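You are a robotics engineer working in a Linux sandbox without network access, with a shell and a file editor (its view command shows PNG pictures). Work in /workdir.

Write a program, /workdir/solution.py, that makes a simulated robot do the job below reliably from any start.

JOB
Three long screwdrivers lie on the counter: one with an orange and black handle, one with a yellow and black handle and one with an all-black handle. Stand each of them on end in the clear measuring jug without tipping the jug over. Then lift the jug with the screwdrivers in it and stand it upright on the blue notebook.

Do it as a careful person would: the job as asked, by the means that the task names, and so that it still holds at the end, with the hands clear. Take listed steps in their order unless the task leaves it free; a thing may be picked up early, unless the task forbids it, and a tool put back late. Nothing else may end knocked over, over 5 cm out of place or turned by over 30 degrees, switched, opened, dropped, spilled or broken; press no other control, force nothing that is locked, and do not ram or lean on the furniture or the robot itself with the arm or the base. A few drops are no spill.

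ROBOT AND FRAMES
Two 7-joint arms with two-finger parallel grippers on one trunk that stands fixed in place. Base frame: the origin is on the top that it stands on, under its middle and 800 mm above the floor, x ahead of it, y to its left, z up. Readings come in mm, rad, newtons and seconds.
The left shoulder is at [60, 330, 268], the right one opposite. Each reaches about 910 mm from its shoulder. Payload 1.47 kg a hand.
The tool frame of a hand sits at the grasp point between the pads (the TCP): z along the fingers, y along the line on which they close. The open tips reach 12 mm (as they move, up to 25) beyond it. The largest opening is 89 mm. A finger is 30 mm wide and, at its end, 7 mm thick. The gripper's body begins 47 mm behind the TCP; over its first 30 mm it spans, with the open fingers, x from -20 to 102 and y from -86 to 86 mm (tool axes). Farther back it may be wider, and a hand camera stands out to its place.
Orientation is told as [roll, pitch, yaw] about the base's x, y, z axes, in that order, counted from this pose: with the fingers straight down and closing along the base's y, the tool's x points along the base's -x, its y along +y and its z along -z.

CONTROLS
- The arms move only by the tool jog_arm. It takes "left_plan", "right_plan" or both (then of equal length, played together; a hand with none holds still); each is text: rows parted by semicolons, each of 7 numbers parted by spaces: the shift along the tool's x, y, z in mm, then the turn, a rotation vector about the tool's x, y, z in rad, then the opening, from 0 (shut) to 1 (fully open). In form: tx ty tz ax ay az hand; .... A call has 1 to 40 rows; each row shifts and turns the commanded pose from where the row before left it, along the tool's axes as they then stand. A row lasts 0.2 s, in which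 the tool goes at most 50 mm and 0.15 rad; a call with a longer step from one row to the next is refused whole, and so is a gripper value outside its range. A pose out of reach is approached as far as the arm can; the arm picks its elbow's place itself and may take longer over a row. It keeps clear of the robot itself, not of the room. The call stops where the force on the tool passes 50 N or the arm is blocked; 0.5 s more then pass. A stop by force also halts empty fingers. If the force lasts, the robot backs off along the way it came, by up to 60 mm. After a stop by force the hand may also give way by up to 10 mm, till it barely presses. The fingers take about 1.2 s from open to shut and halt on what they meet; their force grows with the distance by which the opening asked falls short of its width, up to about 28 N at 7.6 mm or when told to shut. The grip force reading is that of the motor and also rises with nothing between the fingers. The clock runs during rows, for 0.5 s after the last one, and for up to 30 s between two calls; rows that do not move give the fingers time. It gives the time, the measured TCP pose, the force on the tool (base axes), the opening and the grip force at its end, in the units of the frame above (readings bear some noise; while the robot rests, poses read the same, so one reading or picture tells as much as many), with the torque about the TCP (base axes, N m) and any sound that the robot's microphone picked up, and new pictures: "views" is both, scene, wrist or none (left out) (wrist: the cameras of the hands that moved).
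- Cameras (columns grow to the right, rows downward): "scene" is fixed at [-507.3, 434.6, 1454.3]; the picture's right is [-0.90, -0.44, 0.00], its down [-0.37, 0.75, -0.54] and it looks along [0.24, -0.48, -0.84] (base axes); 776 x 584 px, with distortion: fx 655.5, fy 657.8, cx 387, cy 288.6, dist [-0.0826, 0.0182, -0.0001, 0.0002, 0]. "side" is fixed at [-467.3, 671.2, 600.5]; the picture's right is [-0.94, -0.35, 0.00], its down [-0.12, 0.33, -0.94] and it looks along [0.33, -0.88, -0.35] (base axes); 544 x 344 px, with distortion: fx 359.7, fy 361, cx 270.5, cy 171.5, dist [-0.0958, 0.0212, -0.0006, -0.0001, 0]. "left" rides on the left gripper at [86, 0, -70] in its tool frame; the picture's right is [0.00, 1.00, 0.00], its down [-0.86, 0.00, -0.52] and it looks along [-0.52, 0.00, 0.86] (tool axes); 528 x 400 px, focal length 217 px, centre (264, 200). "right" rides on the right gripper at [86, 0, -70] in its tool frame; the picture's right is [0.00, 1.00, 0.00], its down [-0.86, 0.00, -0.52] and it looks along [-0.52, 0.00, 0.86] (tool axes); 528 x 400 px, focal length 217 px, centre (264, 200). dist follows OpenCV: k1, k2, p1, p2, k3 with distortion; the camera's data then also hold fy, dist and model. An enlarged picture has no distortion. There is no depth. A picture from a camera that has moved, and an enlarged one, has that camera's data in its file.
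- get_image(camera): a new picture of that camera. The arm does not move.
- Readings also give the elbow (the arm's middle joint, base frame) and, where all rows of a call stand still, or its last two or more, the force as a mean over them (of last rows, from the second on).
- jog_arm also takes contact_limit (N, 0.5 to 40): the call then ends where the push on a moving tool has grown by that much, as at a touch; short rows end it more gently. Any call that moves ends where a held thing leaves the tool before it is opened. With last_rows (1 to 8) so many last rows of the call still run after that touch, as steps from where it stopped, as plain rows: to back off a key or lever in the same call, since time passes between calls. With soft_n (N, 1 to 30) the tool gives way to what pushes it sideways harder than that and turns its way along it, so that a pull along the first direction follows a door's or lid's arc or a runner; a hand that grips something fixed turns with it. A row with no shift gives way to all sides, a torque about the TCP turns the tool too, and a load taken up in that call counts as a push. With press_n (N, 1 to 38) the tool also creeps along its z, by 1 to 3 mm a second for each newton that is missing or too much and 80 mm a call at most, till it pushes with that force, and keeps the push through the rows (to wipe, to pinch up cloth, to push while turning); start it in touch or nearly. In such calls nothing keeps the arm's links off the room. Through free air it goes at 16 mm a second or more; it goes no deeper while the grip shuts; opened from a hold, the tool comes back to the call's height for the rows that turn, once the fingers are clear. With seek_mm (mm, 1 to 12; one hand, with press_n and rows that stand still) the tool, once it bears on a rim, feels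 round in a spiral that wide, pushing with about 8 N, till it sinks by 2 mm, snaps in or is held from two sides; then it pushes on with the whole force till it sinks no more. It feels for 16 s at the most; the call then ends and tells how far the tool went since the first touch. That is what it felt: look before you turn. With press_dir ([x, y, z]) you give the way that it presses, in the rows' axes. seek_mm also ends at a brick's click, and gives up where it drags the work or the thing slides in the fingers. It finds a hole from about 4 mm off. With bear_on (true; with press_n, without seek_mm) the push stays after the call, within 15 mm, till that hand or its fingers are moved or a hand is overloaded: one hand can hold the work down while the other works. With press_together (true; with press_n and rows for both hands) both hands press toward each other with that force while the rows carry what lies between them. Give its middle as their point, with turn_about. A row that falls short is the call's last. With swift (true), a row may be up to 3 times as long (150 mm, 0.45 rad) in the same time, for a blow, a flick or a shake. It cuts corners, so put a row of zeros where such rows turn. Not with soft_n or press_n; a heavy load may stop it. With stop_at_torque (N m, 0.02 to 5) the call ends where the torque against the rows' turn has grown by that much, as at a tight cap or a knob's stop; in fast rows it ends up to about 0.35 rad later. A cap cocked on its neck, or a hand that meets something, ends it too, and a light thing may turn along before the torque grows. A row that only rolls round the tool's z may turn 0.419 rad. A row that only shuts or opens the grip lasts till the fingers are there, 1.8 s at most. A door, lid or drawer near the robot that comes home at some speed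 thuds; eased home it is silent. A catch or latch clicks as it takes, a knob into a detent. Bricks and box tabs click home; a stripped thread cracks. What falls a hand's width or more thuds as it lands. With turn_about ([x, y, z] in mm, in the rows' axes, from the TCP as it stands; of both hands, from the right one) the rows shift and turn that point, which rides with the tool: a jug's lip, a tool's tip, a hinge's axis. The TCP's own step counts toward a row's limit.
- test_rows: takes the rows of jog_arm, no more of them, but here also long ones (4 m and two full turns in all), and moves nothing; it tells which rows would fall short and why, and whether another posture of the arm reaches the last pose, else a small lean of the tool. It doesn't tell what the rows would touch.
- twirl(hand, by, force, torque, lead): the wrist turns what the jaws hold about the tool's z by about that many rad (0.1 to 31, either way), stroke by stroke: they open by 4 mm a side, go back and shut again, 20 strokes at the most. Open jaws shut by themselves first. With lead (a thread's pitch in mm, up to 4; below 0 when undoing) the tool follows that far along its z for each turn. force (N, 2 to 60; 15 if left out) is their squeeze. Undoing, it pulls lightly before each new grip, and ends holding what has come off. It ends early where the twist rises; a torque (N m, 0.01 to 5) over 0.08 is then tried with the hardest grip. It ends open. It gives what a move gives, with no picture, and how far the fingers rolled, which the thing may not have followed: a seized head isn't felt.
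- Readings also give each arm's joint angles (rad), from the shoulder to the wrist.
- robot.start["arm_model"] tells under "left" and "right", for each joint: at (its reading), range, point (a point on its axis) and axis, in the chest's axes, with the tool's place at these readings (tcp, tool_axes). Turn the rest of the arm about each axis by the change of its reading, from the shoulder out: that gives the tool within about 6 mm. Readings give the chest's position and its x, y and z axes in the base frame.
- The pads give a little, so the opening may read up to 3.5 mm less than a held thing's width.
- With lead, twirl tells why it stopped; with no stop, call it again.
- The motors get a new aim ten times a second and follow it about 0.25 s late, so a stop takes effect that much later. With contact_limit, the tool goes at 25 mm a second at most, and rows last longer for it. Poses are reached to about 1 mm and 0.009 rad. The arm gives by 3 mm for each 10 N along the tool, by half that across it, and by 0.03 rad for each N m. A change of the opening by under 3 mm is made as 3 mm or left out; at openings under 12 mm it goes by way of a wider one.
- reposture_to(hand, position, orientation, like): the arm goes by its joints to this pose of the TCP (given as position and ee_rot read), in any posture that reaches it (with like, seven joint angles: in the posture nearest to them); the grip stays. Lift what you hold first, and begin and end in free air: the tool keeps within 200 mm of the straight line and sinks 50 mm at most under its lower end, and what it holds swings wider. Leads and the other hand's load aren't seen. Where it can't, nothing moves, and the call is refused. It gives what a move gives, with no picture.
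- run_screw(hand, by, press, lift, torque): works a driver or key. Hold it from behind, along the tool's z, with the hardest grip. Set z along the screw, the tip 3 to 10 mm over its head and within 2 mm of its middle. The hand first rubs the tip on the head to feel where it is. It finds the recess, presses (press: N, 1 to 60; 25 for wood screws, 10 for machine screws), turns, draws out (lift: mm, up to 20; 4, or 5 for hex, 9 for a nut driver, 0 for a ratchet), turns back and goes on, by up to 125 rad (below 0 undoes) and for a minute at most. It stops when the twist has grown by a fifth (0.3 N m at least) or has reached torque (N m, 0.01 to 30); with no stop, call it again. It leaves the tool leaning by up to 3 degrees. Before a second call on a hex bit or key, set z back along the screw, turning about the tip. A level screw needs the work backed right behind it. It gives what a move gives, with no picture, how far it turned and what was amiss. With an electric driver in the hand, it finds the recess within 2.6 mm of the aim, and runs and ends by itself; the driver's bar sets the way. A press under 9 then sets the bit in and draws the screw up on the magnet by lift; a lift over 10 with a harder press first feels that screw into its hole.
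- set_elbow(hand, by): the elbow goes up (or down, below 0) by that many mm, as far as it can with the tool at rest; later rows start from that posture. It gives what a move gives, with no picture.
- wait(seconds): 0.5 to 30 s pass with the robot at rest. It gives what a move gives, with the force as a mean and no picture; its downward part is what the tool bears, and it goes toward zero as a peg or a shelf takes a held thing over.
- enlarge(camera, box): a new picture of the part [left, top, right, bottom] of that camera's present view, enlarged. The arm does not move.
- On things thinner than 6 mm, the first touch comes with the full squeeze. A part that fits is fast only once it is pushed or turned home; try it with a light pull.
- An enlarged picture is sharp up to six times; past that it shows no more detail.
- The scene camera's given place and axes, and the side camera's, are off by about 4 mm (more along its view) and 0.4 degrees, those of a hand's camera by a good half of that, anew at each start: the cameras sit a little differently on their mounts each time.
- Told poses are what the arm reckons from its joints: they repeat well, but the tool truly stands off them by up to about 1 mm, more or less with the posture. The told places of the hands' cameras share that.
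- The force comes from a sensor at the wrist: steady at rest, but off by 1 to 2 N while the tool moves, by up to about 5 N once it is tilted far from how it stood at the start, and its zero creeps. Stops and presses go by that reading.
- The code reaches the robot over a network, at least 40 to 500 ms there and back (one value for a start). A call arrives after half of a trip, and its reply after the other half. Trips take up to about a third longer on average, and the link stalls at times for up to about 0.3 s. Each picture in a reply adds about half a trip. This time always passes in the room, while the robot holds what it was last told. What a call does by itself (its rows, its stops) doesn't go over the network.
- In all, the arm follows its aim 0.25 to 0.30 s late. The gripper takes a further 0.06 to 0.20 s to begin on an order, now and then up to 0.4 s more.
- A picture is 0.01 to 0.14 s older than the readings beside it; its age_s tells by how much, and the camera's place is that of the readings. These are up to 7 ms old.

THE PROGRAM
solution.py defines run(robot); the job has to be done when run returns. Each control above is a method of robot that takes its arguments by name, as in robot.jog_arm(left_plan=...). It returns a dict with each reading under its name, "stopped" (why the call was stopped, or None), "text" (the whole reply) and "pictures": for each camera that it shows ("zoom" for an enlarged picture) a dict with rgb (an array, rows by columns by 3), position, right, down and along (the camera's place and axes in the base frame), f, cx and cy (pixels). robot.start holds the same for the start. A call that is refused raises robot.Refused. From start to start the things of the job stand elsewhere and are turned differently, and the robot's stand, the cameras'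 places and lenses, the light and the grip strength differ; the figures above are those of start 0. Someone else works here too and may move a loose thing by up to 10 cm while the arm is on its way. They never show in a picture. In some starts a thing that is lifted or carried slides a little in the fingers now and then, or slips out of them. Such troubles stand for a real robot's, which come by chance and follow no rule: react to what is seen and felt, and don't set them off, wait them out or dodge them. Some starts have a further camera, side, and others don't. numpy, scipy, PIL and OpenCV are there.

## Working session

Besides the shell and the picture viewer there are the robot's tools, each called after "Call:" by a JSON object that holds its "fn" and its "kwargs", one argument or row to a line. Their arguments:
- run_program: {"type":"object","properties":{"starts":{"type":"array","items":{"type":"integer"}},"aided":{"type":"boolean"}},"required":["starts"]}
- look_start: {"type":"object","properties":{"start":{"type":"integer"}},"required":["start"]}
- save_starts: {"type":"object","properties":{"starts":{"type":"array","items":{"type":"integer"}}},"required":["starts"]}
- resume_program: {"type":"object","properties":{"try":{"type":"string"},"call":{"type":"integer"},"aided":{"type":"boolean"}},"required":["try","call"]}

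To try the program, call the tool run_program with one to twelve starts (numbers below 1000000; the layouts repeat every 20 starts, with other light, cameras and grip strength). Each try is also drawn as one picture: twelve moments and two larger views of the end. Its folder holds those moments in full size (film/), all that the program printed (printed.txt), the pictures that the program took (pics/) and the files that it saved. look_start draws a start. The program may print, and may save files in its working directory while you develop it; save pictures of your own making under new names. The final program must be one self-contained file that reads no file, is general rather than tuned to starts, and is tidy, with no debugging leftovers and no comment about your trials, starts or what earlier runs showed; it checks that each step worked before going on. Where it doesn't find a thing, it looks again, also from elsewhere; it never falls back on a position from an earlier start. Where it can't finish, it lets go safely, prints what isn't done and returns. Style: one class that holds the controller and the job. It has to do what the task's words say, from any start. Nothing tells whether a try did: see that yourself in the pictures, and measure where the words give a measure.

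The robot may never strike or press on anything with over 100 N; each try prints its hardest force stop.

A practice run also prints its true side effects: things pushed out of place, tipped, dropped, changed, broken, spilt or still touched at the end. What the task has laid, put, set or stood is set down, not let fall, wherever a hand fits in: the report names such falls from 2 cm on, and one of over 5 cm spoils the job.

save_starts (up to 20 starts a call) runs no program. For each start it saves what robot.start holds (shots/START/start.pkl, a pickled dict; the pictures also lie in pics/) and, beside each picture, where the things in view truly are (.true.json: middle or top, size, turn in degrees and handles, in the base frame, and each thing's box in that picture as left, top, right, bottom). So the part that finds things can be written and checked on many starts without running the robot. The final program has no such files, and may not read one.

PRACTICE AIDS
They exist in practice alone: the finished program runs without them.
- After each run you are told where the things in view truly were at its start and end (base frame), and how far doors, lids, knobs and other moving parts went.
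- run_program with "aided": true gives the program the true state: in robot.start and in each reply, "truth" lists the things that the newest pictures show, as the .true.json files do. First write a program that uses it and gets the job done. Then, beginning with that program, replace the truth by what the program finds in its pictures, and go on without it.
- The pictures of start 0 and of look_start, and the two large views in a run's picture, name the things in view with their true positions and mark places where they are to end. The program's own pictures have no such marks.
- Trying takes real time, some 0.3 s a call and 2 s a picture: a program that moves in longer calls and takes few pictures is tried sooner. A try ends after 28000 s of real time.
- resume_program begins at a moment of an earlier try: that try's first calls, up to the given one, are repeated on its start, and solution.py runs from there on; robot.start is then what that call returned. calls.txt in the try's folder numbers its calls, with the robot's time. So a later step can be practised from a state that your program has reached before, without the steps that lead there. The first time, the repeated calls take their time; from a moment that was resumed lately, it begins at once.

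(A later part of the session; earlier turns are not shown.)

```bash
cd /workdir && cat src/3_vision.py
```

```text
    # ------------------------------------------------------------------ pictures

    @staticmethod
    def project(view, points):
        local = (points - view["position"]) @ np.array([view["right"], view["down"], view["along"]]).T
        plane = local[..., :2] / np.maximum(local[..., 2:], 1e-3)
        square = np.minimum((plane ** 2).sum(-1, keepdims=True), 2.0)
        k1, k2 = view.get("dist", (0, 0))[:2]
        focal = [view["f"], view.get("fy", view["f"])]
        return plane * (1 + k1 * square + k2 * square ** 2) * focal + [view["cx"], view["cy"]]

    def sample(self, view, layer, points):
        """A layer's values where the points appear; zero outside the picture."""
        pixels = np.clip(self.project(view, points) - 0.5, -9, 9999).astype(np.float32)
        values = cv2.remap(view[layer], pixels.reshape(-1, pixels.shape[-2], 2), None, cv2.INTER_LINEAR)
        return values.reshape(pixels.shape[:-1] + view[layer].shape[2:])

    @staticmethod
    def uncovered(picture, spheres):
        """Which pixels the spheres do not cover."""
        rows, columns = picture["rgb"].shape[:2]
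        plane = (np.dstack(np.meshgrid(np.arange(2, columns, 4), np.arange(2, rows, 4)))
                 - [picture["cx"], picture["cy"]]) / picture["f"]
        plane /= 1 + picture.get("dist", (0,))[0] * (plane ** 2).sum(-1, keepdims=True)
        rays = unit(picture["along"] + plane @ np.array([picture["right"], picture["down"]]))
        offsets = spheres[:, :3] - picture["position"]
        distances = np.linalg.norm(offsets, axis=1)
        sines = (spheres[:, 3] + 3.5 + 0.005 * distances) / distances
        covered = (rays @ unit(offsets[sines < 1]).T > np.sqrt(1 - sines[sines < 1] ** 2)).any(-1)
        return cv2.resize(1 - covered.astype(np.float32), (columns, rows))

    def study(self, picture):
        """The picture with one layer for each colour that matters, and one in which steel and edges shine."""
        logs = np.log(cv2.GaussianBlur(picture["rgb"].astype(np.float32), (0, 0), 0.6) + 4)
        warmth, gold, light = logs[..., 0] - logs[..., 1], logs[..., 1] - logs[..., 2], logs.mean(-1)
        seen = self.uncovered(picture, np.vstack([capsule_spheres(MAST_CAPSULES), *map(self.present_spheres, HANDS)]))
        counter = (warmth > 0.3) & (gold < 0.3) & (seen > 0.5)
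        cast, level = (np.median(gold[counter]), np.median(light[counter])) if counter.sum() > 500 else (0.1, 4.2)
        warmth, gold, light = warmth - 0.6 * (cast - 0.05), gold - cast, light - level
        vivid, hue = ramp(light, -0.8, -0.35) * ramp(gold, 0.1, 0.22), warmth - 0.4 * gold
        red, blue = (warmth > 0.21) & (gold < 0.17), ramp(gold, -0.18, -0.3) * ramp(warmth, 0.0, -0.12)
        layers = {
            "seen": 1.0,
            "bare": ndimage.grey_opening(np.maximum(red, blue), 9),
            "orange": vivid * ramp(hue, 0.02, 0.12),
            "yellow": vivid * ramp(hue, 0.08, -0.02) * ramp(warmth, -0.15, -0.05),
            "black": ramp(np.abs(warmth) + 0.3 * np.maximum(light, 0), 0.27, 0.13) * ramp(np.abs(gold), 0.35, 0.2),
            "blue": blue,
        }
        dull = ramp(logs.mean(-1) - np.median(logs), 0.5, 0.15) * ramp(np.abs(np.diff(logs)).max(-1), 0.42, 0.25)
        return {**picture, **{name: (layer * seen).astype(np.float32) for name, layer in layers.items()}, "dull": dull,
                "logs": logs, "shine": (light - 0.7 * np.hypot(warmth, gold)).astype(np.float32)}

    def apart_from(self, view, drivers):
        """A view in which the handles of these screwdrivers count as hidden."""
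        handles = [self.driver_spheres(*item)[:HANDLE_SPHERES] for item in drivers.items()]
        seen = self.uncovered(view, np.vstack([NO_SPHERES] + handles))
        return {**view, **{layer: view[layer] * seen for layer in ("seen", *DRIVERS)}}

    def snap(self, camera):
        return self.study(self.call("get_image", camera=camera)["pictures"][camera])

    def close_up(self, camera, view, point, radius):
        """An enlargement of what a camera's present view shows within a radius of a point."""
        size = np.array(view["rgb"].shape[1::-1])
        half = np.minimum(size / size[1] * radius * view["f"] / np.linalg.norm(point - view["position"]), size / 2)
        middle = np.clip(self.project(view, point), half, size - half)
        box = np.r_[middle - half, middle + half].astype(int).tolist()
        return self.study(self.call("enlarge", camera=camera, box=box)["pictures"]["zoom"])

    # ------------------------------------------------------------------ finding things

    def driver_match(self, view, name, butts, axes):
        """How well a picture shows the screwdriver in each of these poses, from 0 to 1."""
        size = DRIVERS[name]
        frames = make_pose(butts, axes, view["position"] - butts)[:, :3, :3].swapaxes(1, 2)
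        camera = (frames @ (view["position"] - butts)[..., None]).swapaxes(1, 2)

        def read(layer, points):
            """The points' columns: towards the camera, across the axis, and along it."""
            return self.sample(view, layer, butts[:, None] + points @ frames)

        def skin(layer, stations, turns=(-0.85, 0, 0.85)):
            """The share of a colour on the handle, as far as it faces the camera there."""
            stations, turns = lattice(stations, turns).T
            slopes = np.interp(stations + 0.5, *HANDLE_PROFILE) - np.interp(stations - 0.5, *HANDLE_PROFILE)
            points = heading(turns) * np.interp(stations, *HANDLE_PROFILE)[:, None] + stations[:, None] * UP
            facing = ramp((unit(heading(turns) - slopes[:, None] * UP) * unit(camera - points)).sum(-1), 0.15, 0.55)
            return ((read(layer, points) * facing).sum(1) + 0.5) / (facing.sum(1) + 0.7)

        def free_of(layer, points):
            return 0.25 + 0.75 * read("seen", points) - read(layer, points)

        def beside(stations, side):
            return np.array([(0, side * (np.interp(station, *HANDLE_PROFILE) + 5), station) for station in stations])

        def beyond(station, radius, turns):
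            onward = np.cross(unit(camera - station * UP), [0, 1, 0])
            return station * UP + radius * (np.cos(turns)[:, None] * onward + np.sin(turns)[:, None] * [0, 1, 0])

        ends = np.hstack([beyond(15, -21.5, np.array([-0.8, 0, 0.8])), beyond(95, 18.5, np.array([-0.7, 0.7]))])
        parts = [skin(name, (3.5, 10), np.arange(7) * 2 * np.pi / 7), skin("black", (25, 36, 47)),
                 skin("black", (57, 67, 77)), skin(name, (89, 96, 103)), free_of(name, ends).mean(1)]
        for side in (-1, 1):
            grip, rest = beside((28, 44, 60, 75), side), beside((12, 95), side)
            parts.append(np.c_[free_of("black", grip), free_of(name, rest)].mean(1))
        handle = np.prod(0.08 + 0.92 * np.array(parts), 0) ** 0.5
        line, aside = np.linspace(120 * UP, (size["length"] - 25) * UP, 8), np.array([0, size["shaft"] + 4, 0])
        ridge = read("shine", line) - np.maximum(read("shine", line + aside), read("shine", line - aside))
        return handle * (0.6 + 0.4 * (read("seen", line) * ramp(ridge, 0.0, 0.4)).mean(1))

    def seeds(self, view, layer, height):
        """Places at a height above the counter where a picture shows a colour."""
        return self.cells[(self.sample(view, layer, self.cells + height * UP) > 0.5) & self.counter, :2]

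    @staticmethod
    def best_fit(match, guesses, steps, count=5):
        """Refine the most promising of many guesses, and return the best match and its parameters."""
        if not len(guesses):
            return 0.0, np.zeros(len(steps))
        scores = np.concatenate([match(guesses[first:first + 5000]) for first in range(0, len(guesses), 5000)])
        fits = []
        for _ in range(count):
            guess = guesses[scores.argmax()]
            fits.append(refine(match, guess, steps))
            scores[(np.abs(guesses - guess) < 4 * np.array(steps)).all(1)] = -np.inf
        return best_of(fits)

    def find_lying(self, view, name):
        """The best match for a screwdriver that lies on the counter or on the notebook, and its pose."""
        def poses(rows):
            axes, heights = heading(rows[..., 2]), LYING_HEIGHT + NOTEBOOK_TOP * self.on_notebook(rows, -10)
            return rows * [1, 1, 0] + heights[..., None] * UP - 50 * axes, axes

        def match(rows):
            away = np.linalg.norm(rows[:, :2] - self.place_of(name)[:2], axis=1) if name in self.lying else 0.0
            return self.driver_match(view, name, *poses(rows)) - 0.12 * ramp(away, 120, 300)

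        grips = self.seeds(view, "black", LYING_HEIGHT)
        guesses = np.array([(*grip, turn) for grip in grips for turn in np.arange(24) * np.pi / 12])
        score, row = self.best_fit(match, guesses, (4, 4, 0.07))
        return score, poses(row)

    def find_standing(self, view, name):
        """The best match for a screwdriver that stands on its tip in the jug and leans on its rim, and its pose."""
        length, middle = DRIVERS[name]["length"], self.jug_pose(self.jug)[:3, 3] + JUG_FLOOR * UP

        def poses(rows):
            """The rows' columns: the tip's place, the side of the rim, and how far inside it the axis passes."""
            tips = middle + np.insert(rows[..., :2], 2, 0, -1)
            radii = rim_radius(angle_between(rows[..., 2:3], self.jug[2] + np.pi)) - rows[..., 3:]
            axes = unit(tips - middle - heading(rows[..., 2]) * radii - (JUG_HEIGHT - JUG_FLOOR) * UP)
            return tips - length * axes, axes

        def match(rows):
            butts, axes = poses(rows)
            unsupported = np.minimum(ramp(np.abs(rows[:, 3] - 16), 6, 30), 0.1 + ramp(axes[:, 2], -0.999, -0.99))
            odd = ramp(np.linalg.norm(rows[:, :2], axis=1), 46, 66) + 0.3 * unsupported
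            return self.driver_match(view, name, butts, axes) * (1 + self.old_outline_match(view, name, butts, axes)) - odd

        tips = [tip for tip in lattice(*[np.r_[-42:43:14]] * 2) if np.hypot(*tip) < 46]
        rests = lattice(np.arange(72) * np.pi / 36, (11, 18, 30))
        guesses = np.array([(*tip, *rest) for tip in tips for rest in rests])
        score, row = self.best_fit(match, guesses, (5, 5, 0.05, 2.5))
        return score, poses(row)

    def old_outline_match(self, view, name, butts, axes, girth=1.0):
        """How much more of a screwdriver's outline and seams lies on edges than off them, in each of these poses."""
        frames = make_pose(butts, axes, view["position"] - butts)[:, :3, :3].swapaxes(1, 2)
        away, _, along = (frames @ (view["position"] - butts)[..., None]).swapaxes(0, 1)

        def on_edges(stations, sides):
            radii = np.interp(stations, *HANDLE_PROFILE, right=DRIVERS[name]["shaft"] / girth) * girth
            slopes = np.interp(stations + 0.5, *HANDLE_PROFILE) - np.interp(stations - 0.5, *HANDLE_PROFILE)
            outward = heading(sides * np.arccos(np.clip((radii + slopes * (along - stations)) / away, -1, 1)))
            points = butts[:, None] + (outward * radii[:, None] + stations[:, None] * UP) @ frames
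            normals = np.where(np.abs(sides)[:, None] < 1, UP, unit(outward - slopes[:, None] * UP)) @ frames
            contrast = [np.abs(self.sample(view, "logs", points + reach * normals)
                               - self.sample(view, "logs", points - reach * normals)).max(-1) for reach in (0.8, 2.0)]
            lengths = np.minimum(np.linalg.norm(np.gradient(self.project(view, points), axis=1), axis=-1), 15)
            return ((ramp(np.array(contrast), 0.1, 0.6).mean(0) - 0.35) * lengths).sum(1)

        handle = np.r_[0, 0.5, 1.5, 3, 5, 8, 12, 16:101:6, 102, 104, 105, 106, 106.5]
        curves = [lattice(stations, [side]) for stations in (handle, np.arange(110, 146, 5)) for side in (-1, 1)]
        curves += [lattice([seam], np.linspace(-0.7, 0.7, 8)) for seam in HANDLE_SEAMS if name != "black"]
        return sum(on_edges(*curve.T) for curve in curves) / 400

    def outline_match(self, view, name, butts, axes, girth=1.0):
        """How well a screwdriver's ends, flanks and seams all lie on edges in each of these poses, from 0 to 1."""
        frames = make_pose(butts, axes, view["position"] - butts)[:, :3, :3].swapaxes(1, 2)
        camera = (frames @ (view["position"] - butts)[..., None]).swapaxes(1, 2)
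        away, along = camera[..., 0], camera[..., 2]

        def radius(stations):
            return np.interp(stations, *HANDLE_PROFILE, right=DRIVERS[name]["shaft"] / girth) * girth

        def read(layer, points):
            """The points' columns: towards the camera, across the axis, and along it."""
            return self.sample(view, layer, butts[:, None] + points @ frames)

        def astride(points, normals):
            pixel = normals * np.linalg.norm(points - camera, axis=-1, keepdims=True) / view["f"]
            return np.array([read("logs", points + reach * pixel) for reach in (-4, -1, 1, 4)])

        def on_edge(points, normals, weights=1.0):
            colours, weights = astride(points, normals), weights * read("seen", points)
            wide, fine = np.exp(colours[:2]) - np.exp(colours[:1:-1])
            sharpness = ramp((wide * fine).sum(-1) / ((wide ** 2).sum(-1) + 1e-6), 0.0, 0.9)
            edges = ramp(np.abs(colours[0] - colours[3]).max(-1), 0.1, 0.5) * (0.3 + 0.7 * sharpness)
            return ((edges * weights).sum(1) + 0.1) / (weights.sum(1) + 0.5)

        def flanks(stations):
            cosines = (radius(stations) + (radius(stations + 1) - radius(stations - 1)) / 2 * (along - stations)) / away
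            sides = [heading(side * np.arccos(np.clip(cosines, -1, 1))) for side in (-1, 1)]
            return np.min([on_edge(outward * radius(stations)[:, None] + stations[:, None] * UP, outward,
                                   ramp(np.abs(cosines), 1.0, 0.7)) for outward in sides], 0)

        def end(stations, offsets, way):
            """The points that stick out most, as the camera sees them, on lengthwise cuts through an end."""
            stations, fronts = lattice(stations, (-1, 1)).T
            squares = radius(stations) ** 2 - offsets[:, None] ** 2
            cuts = np.stack(np.broadcast_arrays(fronts * np.sqrt(np.abs(squares)), offsets[:, None], stations), -1)
            sights = np.arctan2(stations - along[..., None], away[..., None] - cuts[..., 0])
            sights = np.where(squares > 0, way * sights, -np.pi)
            normals = np.sin(sights.max(-1))[..., None] * [1, 0, 0] + way * np.cos(sights.max(-1))[..., None] * UP
            return on_edge(cuts[np.arange(len(offsets)), sights.argmax(-1)], normals)

        def seam(station, way):
            points = heading(np.linspace(-0.7, 0.7, 5)) * radius(station) + station * UP
            gold = astride(points, (way * np.hypot(away, along - station) / away)[..., None] * UP) @ [0, 1, -1]
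            return ramp(gold[:1:-1] - gold[:2], 0.05, 0.35).mean((0, 2))

        grip = np.r_[8:100:10] if name == "black" else np.r_[24:77:6]
        parts = [end((0, 1, 2, 4, 6, 9, 12, 20), np.r_[-8:9:4], -1), flanks(np.r_[25:81:8]), flanks(np.r_[86:102:5]),
                 end((98, 101, 104, 105, 106, 106.5), np.r_[-9, -6.5, 6.5, 9], 1), flanks(np.r_[112:150:7]),
                 read("dull", np.c_[radius(grip), 0 * grip, grip]).mean(1)]
        parts += [seam(station, way) for station, way in zip(HANDLE_SEAMS, (-1, 1)) if name != "black"]
        return np.exp(np.log(0.3 + np.array(parts)).mean(0)) - 0.3

    def find_held(self, view):
        """The best match for the held screwdriver between the pads, and its pose in the tool's frame."""
        hand, name, (butt, axis) = self.held
        tool, across = self.pose(hand), np.cross([0, 1, 0], axis)
        view = {**view, "seen": self.uncovered(view, placed(tool, self.hand_spheres(self.gap(hand)) - [0, 0, 0, 3]))}
        grip = butt - (butt @ axis) * axis
        girth = 0.97 * np.clip(self.gap(hand) / handle_width(-butt @ axis), 0.89, 1.0)

        def poses(rows):
            axes = np.cos(rows[..., 2:3]) * axis + np.sin(rows[..., 2:3]) * across
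            return grip + rows[..., 1:2] * across + (butt @ axis + rows[..., :1]) * axes, axes

        def match(rows):
            butts, axes = poses(rows)
            butts = (butts + rows[:, 3:4] * [0, 1, 0]) @ tool[:3, :3].T + tool[:3, 3]
            axes = unit(axes + rows[:, 4:] * [0, 1, 0]) @ tool[:3, :3].T
            change = np.minimum(np.linalg.norm(rows[:, :3] / [25, 16, 0.35], axis=1), 1)
            return self.outline_match(view, name, butts, axes, girth) - 0.08 * change

        guesses = lattice(np.r_[-33:34:3], np.r_[-12:13:4], np.r_[-0.7:0.61:0.1], (-2.5, 0, 2.5), [0])
        score, row = self.best_fit(match, guesses, (2, 2, 0.04, 1, 0.015), 8)
        return score, poses(row)

    def find_notebook(self, view):
        """The best match for the notebook, and its middle and turn."""
        ticks = np.linspace(-1, 1, 7)
        border = np.array([point for point in lattice(ticks, ticks) if np.abs(point).max() == 1])
        inside, outside = border * (NOTEBOOK_HALF - 5), border * (NOTEBOOK_HALF + 7)

        def match(rows):
            axes = np.stack([heading(rows[:, 2]), heading(rows[:, 2] + np.pi / 2)], 1)
            middles = rows[:, None] * [1, 1, 0] + NOTEBOOK_TOP * UP
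            inner, core, outer = (self.sample(view, "blue", middles + ring @ axes).mean(1)
                                  / (0.4 + 0.6 * self.sample(view, "seen", middles + ring @ axes).mean(1))
                                  for ring in (inside, inside / 2, outside))
            away = 0.0 if self.notebook is None else np.linalg.norm(rows[:, :2] - self.notebook[:2], axis=1)
            return 0.6 * inner + 0.4 * core - outer - 0.08 * ramp(away, 10, 25)

        middles = self.seeds(view, "blue", NOTEBOOK_TOP)[::2]
        guesses = np.array([(*middle, turn) for middle in middles for turn in np.arange(12) * np.pi / 12])
        return self.best_fit(match, guesses, (6, 6, 0.1), 3)

    def thin_lines(self, view, points):
        """Thin bright lines on a level grid of points: their strength, turned by twice the angle of their normal."""
        shine = cv2.GaussianBlur(self.sample(view, "shine", points), (0, 0), 0.9)
        xx, yy, xy = (cv2.Sobel(shine, -1, *order) / 4 for order in ((0, 2), (2, 0), (1, 1)))
        turn = (yy - xx) - 2j * xy
        strength = np.minimum(np.abs(turn), -(xx + yy))
        return turn / (np.abs(turn) + 1e-9) * ramp(strength, 0.004, 0.03) * self.sample(view, "seen", points)

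    def find_jug(self, view, near, radius, foot, step):
        """The best match for the jug's rim and foot around a place, and the jug's pose."""
        ticks = np.arange(-radius - 110, radius + 110, step)
        grid = np.insert(np.dstack(np.meshgrid(ticks + near[0], ticks + near[1], indexing="ij")), 2, foot, -1)
        span = np.arange(-int(65 / step), int(65 / step) + 1) * step
        offsets = span[:, None] + 1j * span
        votes = 0.0
        for height, size, weight in ((JUG_FLOOR, FOOT_RADIUS - 1.5, 0.25), (JUG_HEIGHT, RIM_RADIUS, 0.75)):
            lines = self.thin_lines(view, grid + height * UP)
            ring = np.exp(-0.5 * ((np.abs(offsets) - size) / (0.5 * step)) ** 2)
            found = signal.fftconvolve(lines, ring * np.exp(-2j * np.angle(offsets)), "same").real
            visible = signal.fftconvolve(self.sample(view, "seen", grid + height * UP), ring, "same")
            votes += weight * found / np.maximum(visible, 0.6 * ring.sum())
        cells = np.clip(np.round((grid[..., :2] + MAP_HALF) / CELL).astype(int), 0, len(self.counter) - 1)
        votes *= self.counter[cells[..., 0], cells[..., 1]]
        if self.jug is not None:
            votes -= np.interp(np.linalg.norm(grid[..., :2] - self.jug[:2], axis=-1), (20, 40, 125, 160),
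                               (0, 0.05, 0.05, 0.25))
        peak = np.unravel_index(votes.argmax(), votes.shape)
        return votes.max(), np.array([*grid[peak][:2], self.jug_turn(lines, peak, step), foot])

    def jug_turn(self, lines, peak, step):
        """The direction of the jug's handle, from the spout in the thin lines around a peak, unless that is hidden."""
        def along(curves):
            """The line strength along curves that are given as complex offsets from the peak."""
            where = [peak[0] + curves.real / step, peak[1] + curves.imag / step]
            slopes = np.angle(np.gradient(curves, axis=-1))
            return (-ndimage.map_coordinates(lines, where, order=1) * np.exp(-2j * slopes)).real.mean(-1)

        directions, angles = np.radians(np.arange(0, 360, 3)), np.linspace(-0.45, 0.45, 19)
        turns, outline = np.exp(1j * directions)[:, None], -rim_radius(angles) * np.exp(1j * angles)
        spout = np.max([along(turns * outline * scale) for scale in (0.98, 1, 1.02)], 0)
        spout -= along(-turns * RIM_RADIUS * np.exp(0.5j * angles))
        if self.standing:
            spout += 0.55 * ramp(angle_between(directions, self.jug[2]), 0.4, 0.0)
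        return directions[spout.argmax()]

    # ------------------------------------------------------------------ the map

    def carve(self, view):
        """Lower the height map to wherever this picture sees past to the counter or the notebook."""
        for height in np.arange(0, MAP_TOP, CELL):
            bare = self.sample(view, "bare", self.cells + height * UP) > 0.5
            self.heights[bare] = np.minimum(self.heights[bare], height)
        patches, _ = ndimage.label(ndimage.grey_closing(ndimage.grey_opening(self.heights, 3), 6) == 0)
        bare = self.cells[patches == 1 + np.bincount(patches[patches > 0] - 1, minlength=1).argmax(), :2]
        if len(bare):
            self.extent = np.percentile(bare, [0.2, 99.8], axis=0)
            self.counter = ((self.cells[..., :2] >= self.extent[0]) & (self.cells[..., :2] <= self.extent[1])).all(-1)

    def update_map(self):
        """Set the walls, and turn the height map, less all that has a shape of its own, into a distance field."""
        low, high = self.extent
        facing = np.sign(low[0] + high[0])
        end = np.sign((self.focus if self.notebook is None else self.notebook)[1] - (low[1] + high[1]) / 2)
        self.walls = [(np.array([facing, 0, 0]), max(facing * self.extent[:, 0]) - CELL / 2),
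                      (np.array([0, end, 0]), max(end * self.extent[:, 1]) + END_WALL_GAP)]
        known = [np.array([(0, 0, 0, 100)] + [(*arm["shoulder"], 100) for arm in self.arms.values()])]
        known += [self.driver_spheres(*item) + [0, 0, 0, 14] for item in self.lying.items()]
        if self.jug is not None:
            known += [self.jug_spheres() + [0, 0, 0, 8], np.array([(*self.jug[:2], 0, RIM_RADIUS)])]
        heights = self.heights * self.counter
        heights[sphere_gaps(np.insert(self.cells, 3, 0, -1), np.vstack(known) * [1, 1, 0, 1]) < 0] = 0
        heights = ndimage.grey_opening(heights, 3)
        heights[heights <= FLAT_CLUTTER] = 0
        free = np.arange(0, MAP_TOP + 110, CELL) >= heights[..., None]
        self.clutter_distance = (ndimage.distance_transform_edt(free) - 0.7) * CELL
```

```bash
cd /workdir && cat src/2_motion.py
```

```text
    # ------------------------------------------------------------------ readings and kinematics

    def call(self, control, **arguments):
        reply = getattr(self.robot, control)(**arguments)
        self.readings.update(reply)
        return reply

    def joints(self, hand):
        return np.array(self.readings[hand + "_joint angles"], float)

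    def gap(self, hand):
        return self.readings[hand + "_finger_gap"]

    def pose(self, hand):
        pose = np.eye(4)
        pose[:3, :3] = Rotation.from_euler("xyz", self.readings[hand + "_ee_rot"]).as_matrix() @ TOOL_AT_REST
        pose[:3, 3] = self.readings[hand + "_position"]
        return pose

    def borne_weight(self, hand):
        return -self.call("wait", seconds=0.6)[hand + "_wrist_force"][2]

    def read_arm(self, hand):
        """The arm's joint screws, limits and link spheres, all in the base frame at the model's readings."""
        model = self.robot.start["arm_model"][hand]
        axes, points = unit(model["axis"]), np.array(model["point"]) + self.robot.start["chest position"]
        twists = np.zeros((7, 4, 4))
        twists[:, :3, :3] = np.cross(np.eye(3), axes[:, None])
        twists[:, :3, 3] = np.cross(points, axes)
        tool = make_pose(np.add(model["tcp"], self.robot.start["chest position"]), model["tool_axes"][2],
                         model["tool_axes"][0])
        limits = np.array(model["range"]) + [0.1, -0.1]
        limits[3, 0] = 0.6
        arm = {"axes": axes, "points": points, "twists": twists, "tool": tool, "at": np.array(model["at"]),
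               "limits": limits, "shoulder": points[0]}
        upright = self.link_frames(arm, np.zeros(7))
        arm["links"] = [placed(np.linalg.inv(upright[link]),
                               capsule_spheres(capsules) * [1, np.sign(axes[0, 2]), 1, 1] + [*points[0], 0])
                        for link, capsules in LINK_CAPSULES.items()]
        arm["first"] = np.cumsum([0] + [len(spheres) for spheres in arm["links"]])
        return arm

    @staticmethod
    def link_frames(arm, joints):
        """How each of the seven links has moved, and as an eighth frame the tool's pose."""
        turn = (joints - arm["at"])[..., None, None]
        steps = np.eye(4) + np.sin(turn) * arm["twists"] + (1 - np.cos(turn)) * (arm["twists"] @ arm["twists"])
        frames = [np.broadcast_to(np.eye(4), joints.shape[:-1] + (4, 4))]
        for joint in range(7):
            frames.append(frames[-1] @ steps[..., joint, :, :])
        frames[7] = frames[7] @ arm["tool"]
        return np.stack(frames, -3)

    def tool_pose(self, hand, joints):
        return self.link_frames(self.arms[hand], joints)[..., 7, :, :]

    def jacobian(self, hand, joints):
        """The tool's poses and Jacobians, with shifts counted in units of 300 mm."""
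        arm = self.arms[hand]
        frames = self.link_frames(arm, joints)
        axes = (frames[:, :7, :3, :3] @ arm["axes"][..., None])[..., 0]
        points = (frames[:, :7, :3, :3] @ arm["points"][..., None])[..., 0] + frames[:, :7, :3, 3]
        shifts = np.cross(axes, frames[:, 7:, :3, 3] - points) / 300
        return frames[:, 7], np.concatenate([shifts, axes], -1).swapaxes(1, 2)

    def solve(self, hand, goals, seeds, rounds):
        """Joint angles near the seeds that reach the goal poses, and which of them do."""
        low, high = self.arms[hand]["limits"].T
        joints, errors = np.array(seeds), np.ones(len(seeds))
        active = np.arange(len(seeds))
        for _ in range(rounds):
            poses, jacobians = self.jacobian(hand, joints[active])
            turns = Rotation.from_matrix(goals[active, :3, :3] @ poses[:, :3, :3].swapaxes(1, 2)).as_rotvec()
            error = np.concatenate([(goals[active, :3, 3] - poses[:, :3, 3]) / 300, turns], -1)
            errors[active] = np.linalg.norm(error, axis=1)
            going = errors[active] > 1e-3
            active, error, jacobians = active[going], error[going], jacobians[going]
            if not len(active):
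                break
            damping = (1e-3 + 0.03 * errors[active, None, None]) * np.eye(6)
            step = jacobians.swapaxes(1, 2) @ np.linalg.solve(jacobians @ jacobians.swapaxes(1, 2) + damping,
                                                              error[..., None])
            joints[active] = np.clip(joints[active] + np.clip(step[..., 0], -0.5, 0.5), low, high)
        return joints, errors < 4e-3

    # ------------------------------------------------------------------ shapes and clearances

    @staticmethod
    def hand_spheres(gap):
        """The hand in the tool's frame; the fingers come first."""
        half, reach = gap / 2, 25 - 13 * (min(gap, FULL_GAP) / FULL_GAP) ** 2.7
        finger = [(x, half + 3.5, reach - 4, 4) for x in (-11.5, 0, 11.5)]
        finger += [(x, half + 6, reach - back, 7) for x in (-8.5, 8.5) for back in (15, 30)]
        finger += [(x, half + 10, reach - 46, 10) for x in (-6, 6)]
        knuckle = [(0, half + 25, reach - 61, 12), (0, 42 + 0.39 * gap, reach - 69 - 0.14 * gap, 12)]
        parts = [np.array(part) * [1, side, 1, 1] for part in (finger, knuckle) for side in (-1, 1)]
        return np.vstack(parts + [HAND_BODY])

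    @staticmethod
    def driver_spheres(name, driver):
        size = DRIVERS[name]
        handle, shaft = np.linspace(15, 96, HANDLE_SPHERES), np.linspace(112, size["length"] - size["end"], 14)
        radii = np.r_[np.interp(handle, *HANDLE_PROFILE) + 0.5, np.full(14, size["shaft"] + 1)]
        radii[-3:] = size["end"] + 1
        return np.c_[driver[0] + np.r_[handle, shaft][:, None] * driver[1], radii]

    @staticmethod
    def jug_pose(jug):
        return make_pose([jug[0], jug[1], jug[3]], UP, heading(jug[2]))

    def jug_spheres(self):
        """The jug and what stands in it, as a load."""
        rings = [np.c_[heading(np.arange(12) * np.pi / 6) * (radius - 15) + height * UP, np.full(12, 17.0)]
                 for radius, height in ((FOOT_RADIUS, 17), (54, 70), (RIM_RADIUS, 130))]
        body = placed(self.jug_pose(self.jug), np.vstack(rings + [capsule_spheres(JUG_CAPSULES)]))
        return np.vstack([body] + [self.driver_spheres(*item) for item in self.standing.items()])

    def arm_spheres(self, hand, joints, tool_spheres):
        arm = self.arms[hand]
        frames = self.link_frames(arm, joints)
        return np.concatenate([placed(frames[..., link, :, :], spheres)
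                               for link, spheres in enumerate(arm["links"] + [tool_spheres])], -2)

    def present_spheres(self, hand):
        return self.arm_spheres(hand, self.joints(hand), self.tool_spheres(hand))

    def room_gaps(self, hand, spheres, without=(), low=False):
        """Each sphere's clearance from all but this arm. With low, the counter's top is left out."""
        other = HANDS[hand == "left"]
        solids = [capsule_spheres(MAST_CAPSULES), MAST_HEAD, self.present_spheres(other) + [0, 0, 0, BODY_MARGIN]]
        solids += [self.driver_spheres(name, driver) for name, driver in self.lying.items() if name not in without]
        centres, radii = spheres[..., :3], spheres[..., 3]
        distance = np.full(radii.shape, 1e3)
        if self.jug is not None and "jug" not in without:
            solids += [placed(self.jug_pose(self.jug), capsule_spheres(JUG_CAPSULES))]
            solids += [self.driver_spheres(*item) for item in self.standing.items()]
            height = centres[..., 2] - self.jug[3]
            level = np.clip(height, 0, JUG_HEIGHT)
            wall = FOOT_RADIUS + (RIM_RADIUS - FOOT_RADIUS) * level / JUG_HEIGHT
            distance = np.hypot(np.linalg.norm(centres[..., :2] - self.jug[:2], axis=-1) - wall, height - level) - 1.5
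        for normal, offset in self.walls:
            distance = np.minimum(distance, offset - centres @ normal)
        if not low:
            distance = np.minimum(distance, centres[..., 2] - FLAT_CLUTTER / 2)
        index = np.moveaxis((centres + [MAP_HALF, MAP_HALF, 0]) / CELL, -1, 0)
        distance = np.minimum(distance, ndimage.map_coordinates(self.clutter_distance, index, order=1, cval=1e3))
        solids, flat = np.vstack(solids), centres.reshape(-1, 3)
        near = (np.abs(solids[:, :3] - np.clip(solids[:, :3], flat.min(0), flat.max(0))) < 150).all(1)
        return np.minimum(distance - radii, sphere_gaps(spheres, solids[near]))

    def tool_clearance(self, hand, poses, tool_spheres, without=(), low=False):
        """The clearance of the hand and its load. With low, the fingers and the load may near the counter."""
        spheres = placed(poses, tool_spheres)
        gaps = self.room_gaps(hand, spheres, without, low).min(-1)
        if low:
            body = spheres[..., FINGER_SPHERES:len(self.hand_spheres(0)), :]
            gaps = np.minimum(gaps, (body[..., 2] - body[..., 3]).min(-1) - FLAT_CLUTTER / 2)
        return gaps

    def arm_clearance(self, hand, joints, tool_spheres):
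        """The links' clearance from the room, and the clearance of the whole arm from itself."""
        first = self.arms[hand]["first"]
        spheres = self.arm_spheres(hand, joints, tool_spheres)
        room = self.room_gaps(hand, spheres[..., first[2]:first[7], :]).min(-1) - ARM_MARGIN
        own = [sphere_gaps(spheres[..., first[outer]:, :], spheres[..., first[low]:first[high], :]).min(-1) - margin
               for outer, low, high, margin in SELF_MARGINS]
        return room, np.min(own, 0)

    def tool_spheres(self, hand):
        return np.vstack([self.hand_spheres(self.gap(hand)), self.load[hand]])

    # ------------------------------------------------------------------ planning

    def follow(self, hand, legs, starts, tool_spheres):
        """The cost of following each leg (a run of poses) from a posture; infinite where the arm cannot."""
        low, high = self.arms[hand]["limits"].T
        costs, joints = np.zeros(len(legs)), np.array(starts)
        alive = np.arange(len(legs))
        for step in range(legs.shape[1]):
            solved, reached = self.solve(hand, legs[alive, step], joints[alive], 12)
            reached &= np.abs(solved - joints[alive]).max(1) < 0.7
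            costs[alive[~reached]] = np.inf
            alive, solved = alive[reached], solved[reached]
            if not len(alive):
                break
            room, own = self.arm_clearance(hand, solved, tool_spheres)
            slack = np.minimum(solved - low, high - solved).min(1)
            agility = np.linalg.svd(self.jacobian(hand, solved)[1], compute_uv=False)[:, -1]
            cost = 2 * (ramp(room, 50, 0) ** 2 + ramp(own, 20, 0) + ramp(slack, 0.25, 0) + ramp(agility, 0.2, 0.05))
            costs[alive] = np.maximum(costs[alive], np.where(np.minimum(room, own) > 0, cost, np.inf))
            joints[alive] = solved
            alive = alive[np.isfinite(costs[alive])]
            if not len(alive):
                break
        return costs

    def postures(self, hand, legs, tool_spheres, tries=14, travel=0.35):
        """For each leg the best posture to begin it in, with its cost including the way there."""
        arm, present = self.arms[hand], self.joints(hand)
        goals = np.repeat(legs, tries, 0)
        seeds = self.random.uniform([-3, -1.2, -3, 1.2, -2, 0.3, -3], [3, 1.2, 3, 2.8, 2, 2.2, 3], (len(goals), 7))
        outward = bearing(goals[:, 0, :3, 3] - arm["shoulder"]) * np.sign(arm["axes"][0, 2])
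        seeds[:, 2] = (outward - seeds[:, 0] + np.pi) % (2 * np.pi) - np.pi
        seeds[::tries] = present
        seeds[1::tries, :6] = present[:6]
        joints, reached = self.solve(hand, goals[:, 0], np.clip(seeds, *arm["limits"].T), 35)
        costs = np.full(len(goals), np.inf)
        if reached.any():
            costs[reached] = self.follow(hand, goals[reached], joints[reached], tool_spheres)
        costs += 3 * np.abs(joints - np.clip(joints, *EASY_JOINTS)).sum(1) + travel * self.effort(present, joints)
        best = costs.reshape(-1, tries).argmin(1) + np.arange(len(legs)) * tries
        return joints[best], costs[best]

    def ranked(self, hand, legs, costs, tool_spheres, batches=10, travel=0.35):
        """The reachable ones among the cheapest legs, best first, as (cost, index, posture)."""
        costs = costs + self.variety * self.random.random(len(costs))
        for pose in self.dead_ends:
            costs += 3 * ramp(np.linalg.norm((legs - pose) * [120, 120, 120, 1], axis=(2, 3)).min(1), 70, 10)
        order, found = np.argsort(costs)[:min(batches * 40, np.isfinite(costs).sum())], []
        for first in range(0, len(order), 40):
            batch = order[first:first + 40]
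            if len(found) > 3 and found[0][0] < costs[batch[0]] + 1.2:
                break
            joints, extra = self.postures(hand, legs[batch], tool_spheres, travel=travel)
            found += [item for item in zip(costs[batch] + extra, batch, joints) if np.isfinite(item[0])]
            found.sort(key=lambda item: item[0])
        return found

    @staticmethod
    def effort(start, end):
        return np.linalg.norm((np.asarray(end) - start) * JOINT_LEVERS, axis=-1) / 400

    def between(self, start, end):
        return np.linspace(start, end, int(20 * self.effort(start, end)) + 2)

    def route(self, hand, goal):
        """Postures that lead clear of everything to the goal (two random trees that meet), or None."""
        start, spheres = self.joints(hand), self.tool_spheres(hand)
        ends = np.array([start, goal])
        lowest = min(self.tool_pose(hand, ends)[:, 2, 3].min() - 50, 300)

        def margins(joints):
            poses = self.tool_pose(hand, joints)
            room, own = self.arm_clearance(hand, joints, spheres)
            level = np.minimum(poses[:, 2, 3] - lowest, EASY_HEIGHT - poses[:, 2, 3])
            return np.stack([self.tool_clearance(hand, poses, spheres), room, own, level], -1)

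        wanted = np.array([TRAVEL_MARGIN, ARM_MARGIN, 0.0, 0.0])
        shortfall = np.maximum(wanted + 3 - margins(ends), 0)

        def clear_part(a, b):
            joints = self.between(a, b)
            nearness = ramp(self.effort(ends, joints[:, None]), 0.9, 0.25)
            blocked = (margins(joints) < wanted - (nearness[..., None] * shortfall).max(1)).any(1)
            return joints[:blocked.argmax()] if blocked.any() else joints

        def is_clear(a, b):
            return len(clear_part(a, b)) == len(self.between(a, b))

        def grow(tree, target):
            nearest = min(tree, key=lambda path: self.effort(path[-1], target))
            part = clear_part(nearest[-1], target)
            arrived = len(part) > 0 and np.allclose(part[-1], target)
            if arrived or len(part) > 5:
                tree.append(nearest + [part[-1 if arrived else -3]])
                return tree[-1], arrived
            return None, False

        if is_clear(start, goal):
            return [goal]
        trees, paths = ([[start]], [[goal]]), []
        for attempt in range(400):
            sample = start + (goal - start) * self.random.random() + self.random.normal(0, 0.25 + attempt / 150, 7)
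            grown, _ = grow(trees[attempt % 2], np.clip(sample, *EASY_JOINTS))
            if grown:
                met, arrived = grow(trees[1 - attempt % 2], grown[-1])
                if arrived:
                    paths.append(met + grown[-2::-1] if attempt % 2 else grown + met[-2::-1])
            if len(paths) >= 4 or (paths and attempt > 100):
                break
        if not paths:
            return None
        path = min(paths, key=lambda path: self.effort(path[:-1], path[1:]).sum())
        path = [point for a, b in zip(path, path[1:]) for point in np.linspace(a, b, 4)[1:]]
        corners = [start]
        while path:
            skip = next((k for k in range(len(path) - 1, 0, -1) if is_clear(corners[-1], path[k])), 0)
            corners.append(path[skip])
            path = path[skip + 1:]
        return corners[1:]

    # ------------------------------------------------------------------ moving

    def stride(self, hand, corner):
        """Go towards a posture as far as the tool's way is nearly straight. Returns the posture aimed at, or None."""
        start = self.joints(hand)
        for share in (1.0, 0.5, 0.33, 0.2, 0.1):
            end = start + share * (corner - start)
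            poses = self.tool_pose(hand, np.linspace(start, end, 9))
            way = poses[:, :3, 3]
            bow = np.linalg.norm(way - np.linspace(way[0], way[-1], 9), axis=1).max()
            if bow > 100 or way[:, 2].min() < min(way[0, 2], way[-1, 2]) - 30 or np.abs(end - start).max() > 2.2:
                continue
            angles = Rotation.from_matrix(poses[-1, :3, :3] @ TOOL_AT_REST).as_euler("xyz")
            try:
                reply = self.call("reposture_to", hand=hand, position=way[-1].tolist(), orientation=angles.tolist(),
                                  like=end.tolist())
            except self.robot.Refused:
                continue
            if reply["stopped"]:
                raise RuntimeError(reply["stopped"])
            return end
        return None

    def travel(self, hand, corners):
        """Go by the joints through the postures. Returns False if the arm does not get there."""
        for _ in range(25):
            aim = self.stride(hand, corners[0]) if corners else None
            if aim is None:
                return False
            corners = corners[np.allclose(aim, corners[0]):]
            if not corners:
                return True
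            if np.abs(self.joints(hand) - aim).max() > 0.25:
                corners = self.route(hand, corners[-1])
        return False

    def travel_to_best(self, hand, options):
        """Go to the best of the ranked options, counting detours against them, and return its index."""
        for _ in range(3):
            start, ways = self.joints(hand), []
            for rank, (cost, _, posture) in enumerate(options[:8]):
                if ways and cost > min(ways)[0] - 0.2:
                    break
                corners = self.route(hand, posture)
                if corners:
                    detour = self.effort([start] + corners[:-1], corners).sum() - self.effort(start, posture)
                    ways.append((cost + 0.5 * detour, rank, corners))
            if ways and self.travel(hand, min(ways)[2]):
                return options[min(ways)[1]][1]
            options = options[min(ways)[1] + 1 if ways else 8:]
        raise RuntimeError(f"the {hand} arm finds no way")

    def glide(self, hand, poses, step=25.0, touch=None):
        """Move the tool along straight lines through the poses, or until a touch. Returns whether it arrived."""
        rows, present = [], self.pose(hand)
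        for pose in poses:
            shift = pose[:3, 3] - present[:3, 3]
            turn = Rotation.from_matrix(present[:3, :3].T @ pose[:3, :3]).as_rotvec()
            count = int(max(np.linalg.norm(shift), np.linalg.norm(turn) * 250) / step) + 1
            for row in range(count):
                axes = present[:3, :3] @ Rotation.from_rotvec(turn * row / count).as_matrix()
                rows.append([*(shift @ axes / count), *(turn / count), self.opening[hand] / FULL_GAP])
            present = pose
        stopped = self.play(hand, rows, **({"contact_limit": touch} if touch else {}))
        return not stopped and np.linalg.norm(self.pose(hand)[:3, 3] - present[:3, 3]) < 5

    def lower(self, hand, depth, touch):
        """Lower the hand, at most by a depth, until its load rests on something. Returns whether it does."""
        goal, weight = shifted(self.pose(hand), -depth * UP), self.borne_weight(hand)
        for _ in range(5):
            height = self.pose(hand)[2, 3]
            if self.glide(hand, [goal], step=1.8, touch=touch):
                return False
            if height - self.pose(hand)[2, 3] < 2 or self.borne_weight(hand) < weight - 0.7:
                break
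        return True

    def play(self, hand, rows, **options):
        for first in range(0, len(rows), 40):
            plan = "; ".join(" ".join(f"{value:.4f}" for value in row) for row in rows[first:first + 40])
            stopped = self.call("jog_arm", **{hand + "_plan": plan}, **options)["stopped"]
            if stopped:
                return stopped
        return None

    def set_opening(self, hand, gap):
        if gap != self.opening[hand]:
            self.opening[hand] = gap
            self.play(hand, [[0, 0, 0, 0, 0, 0, gap / FULL_GAP]])
```

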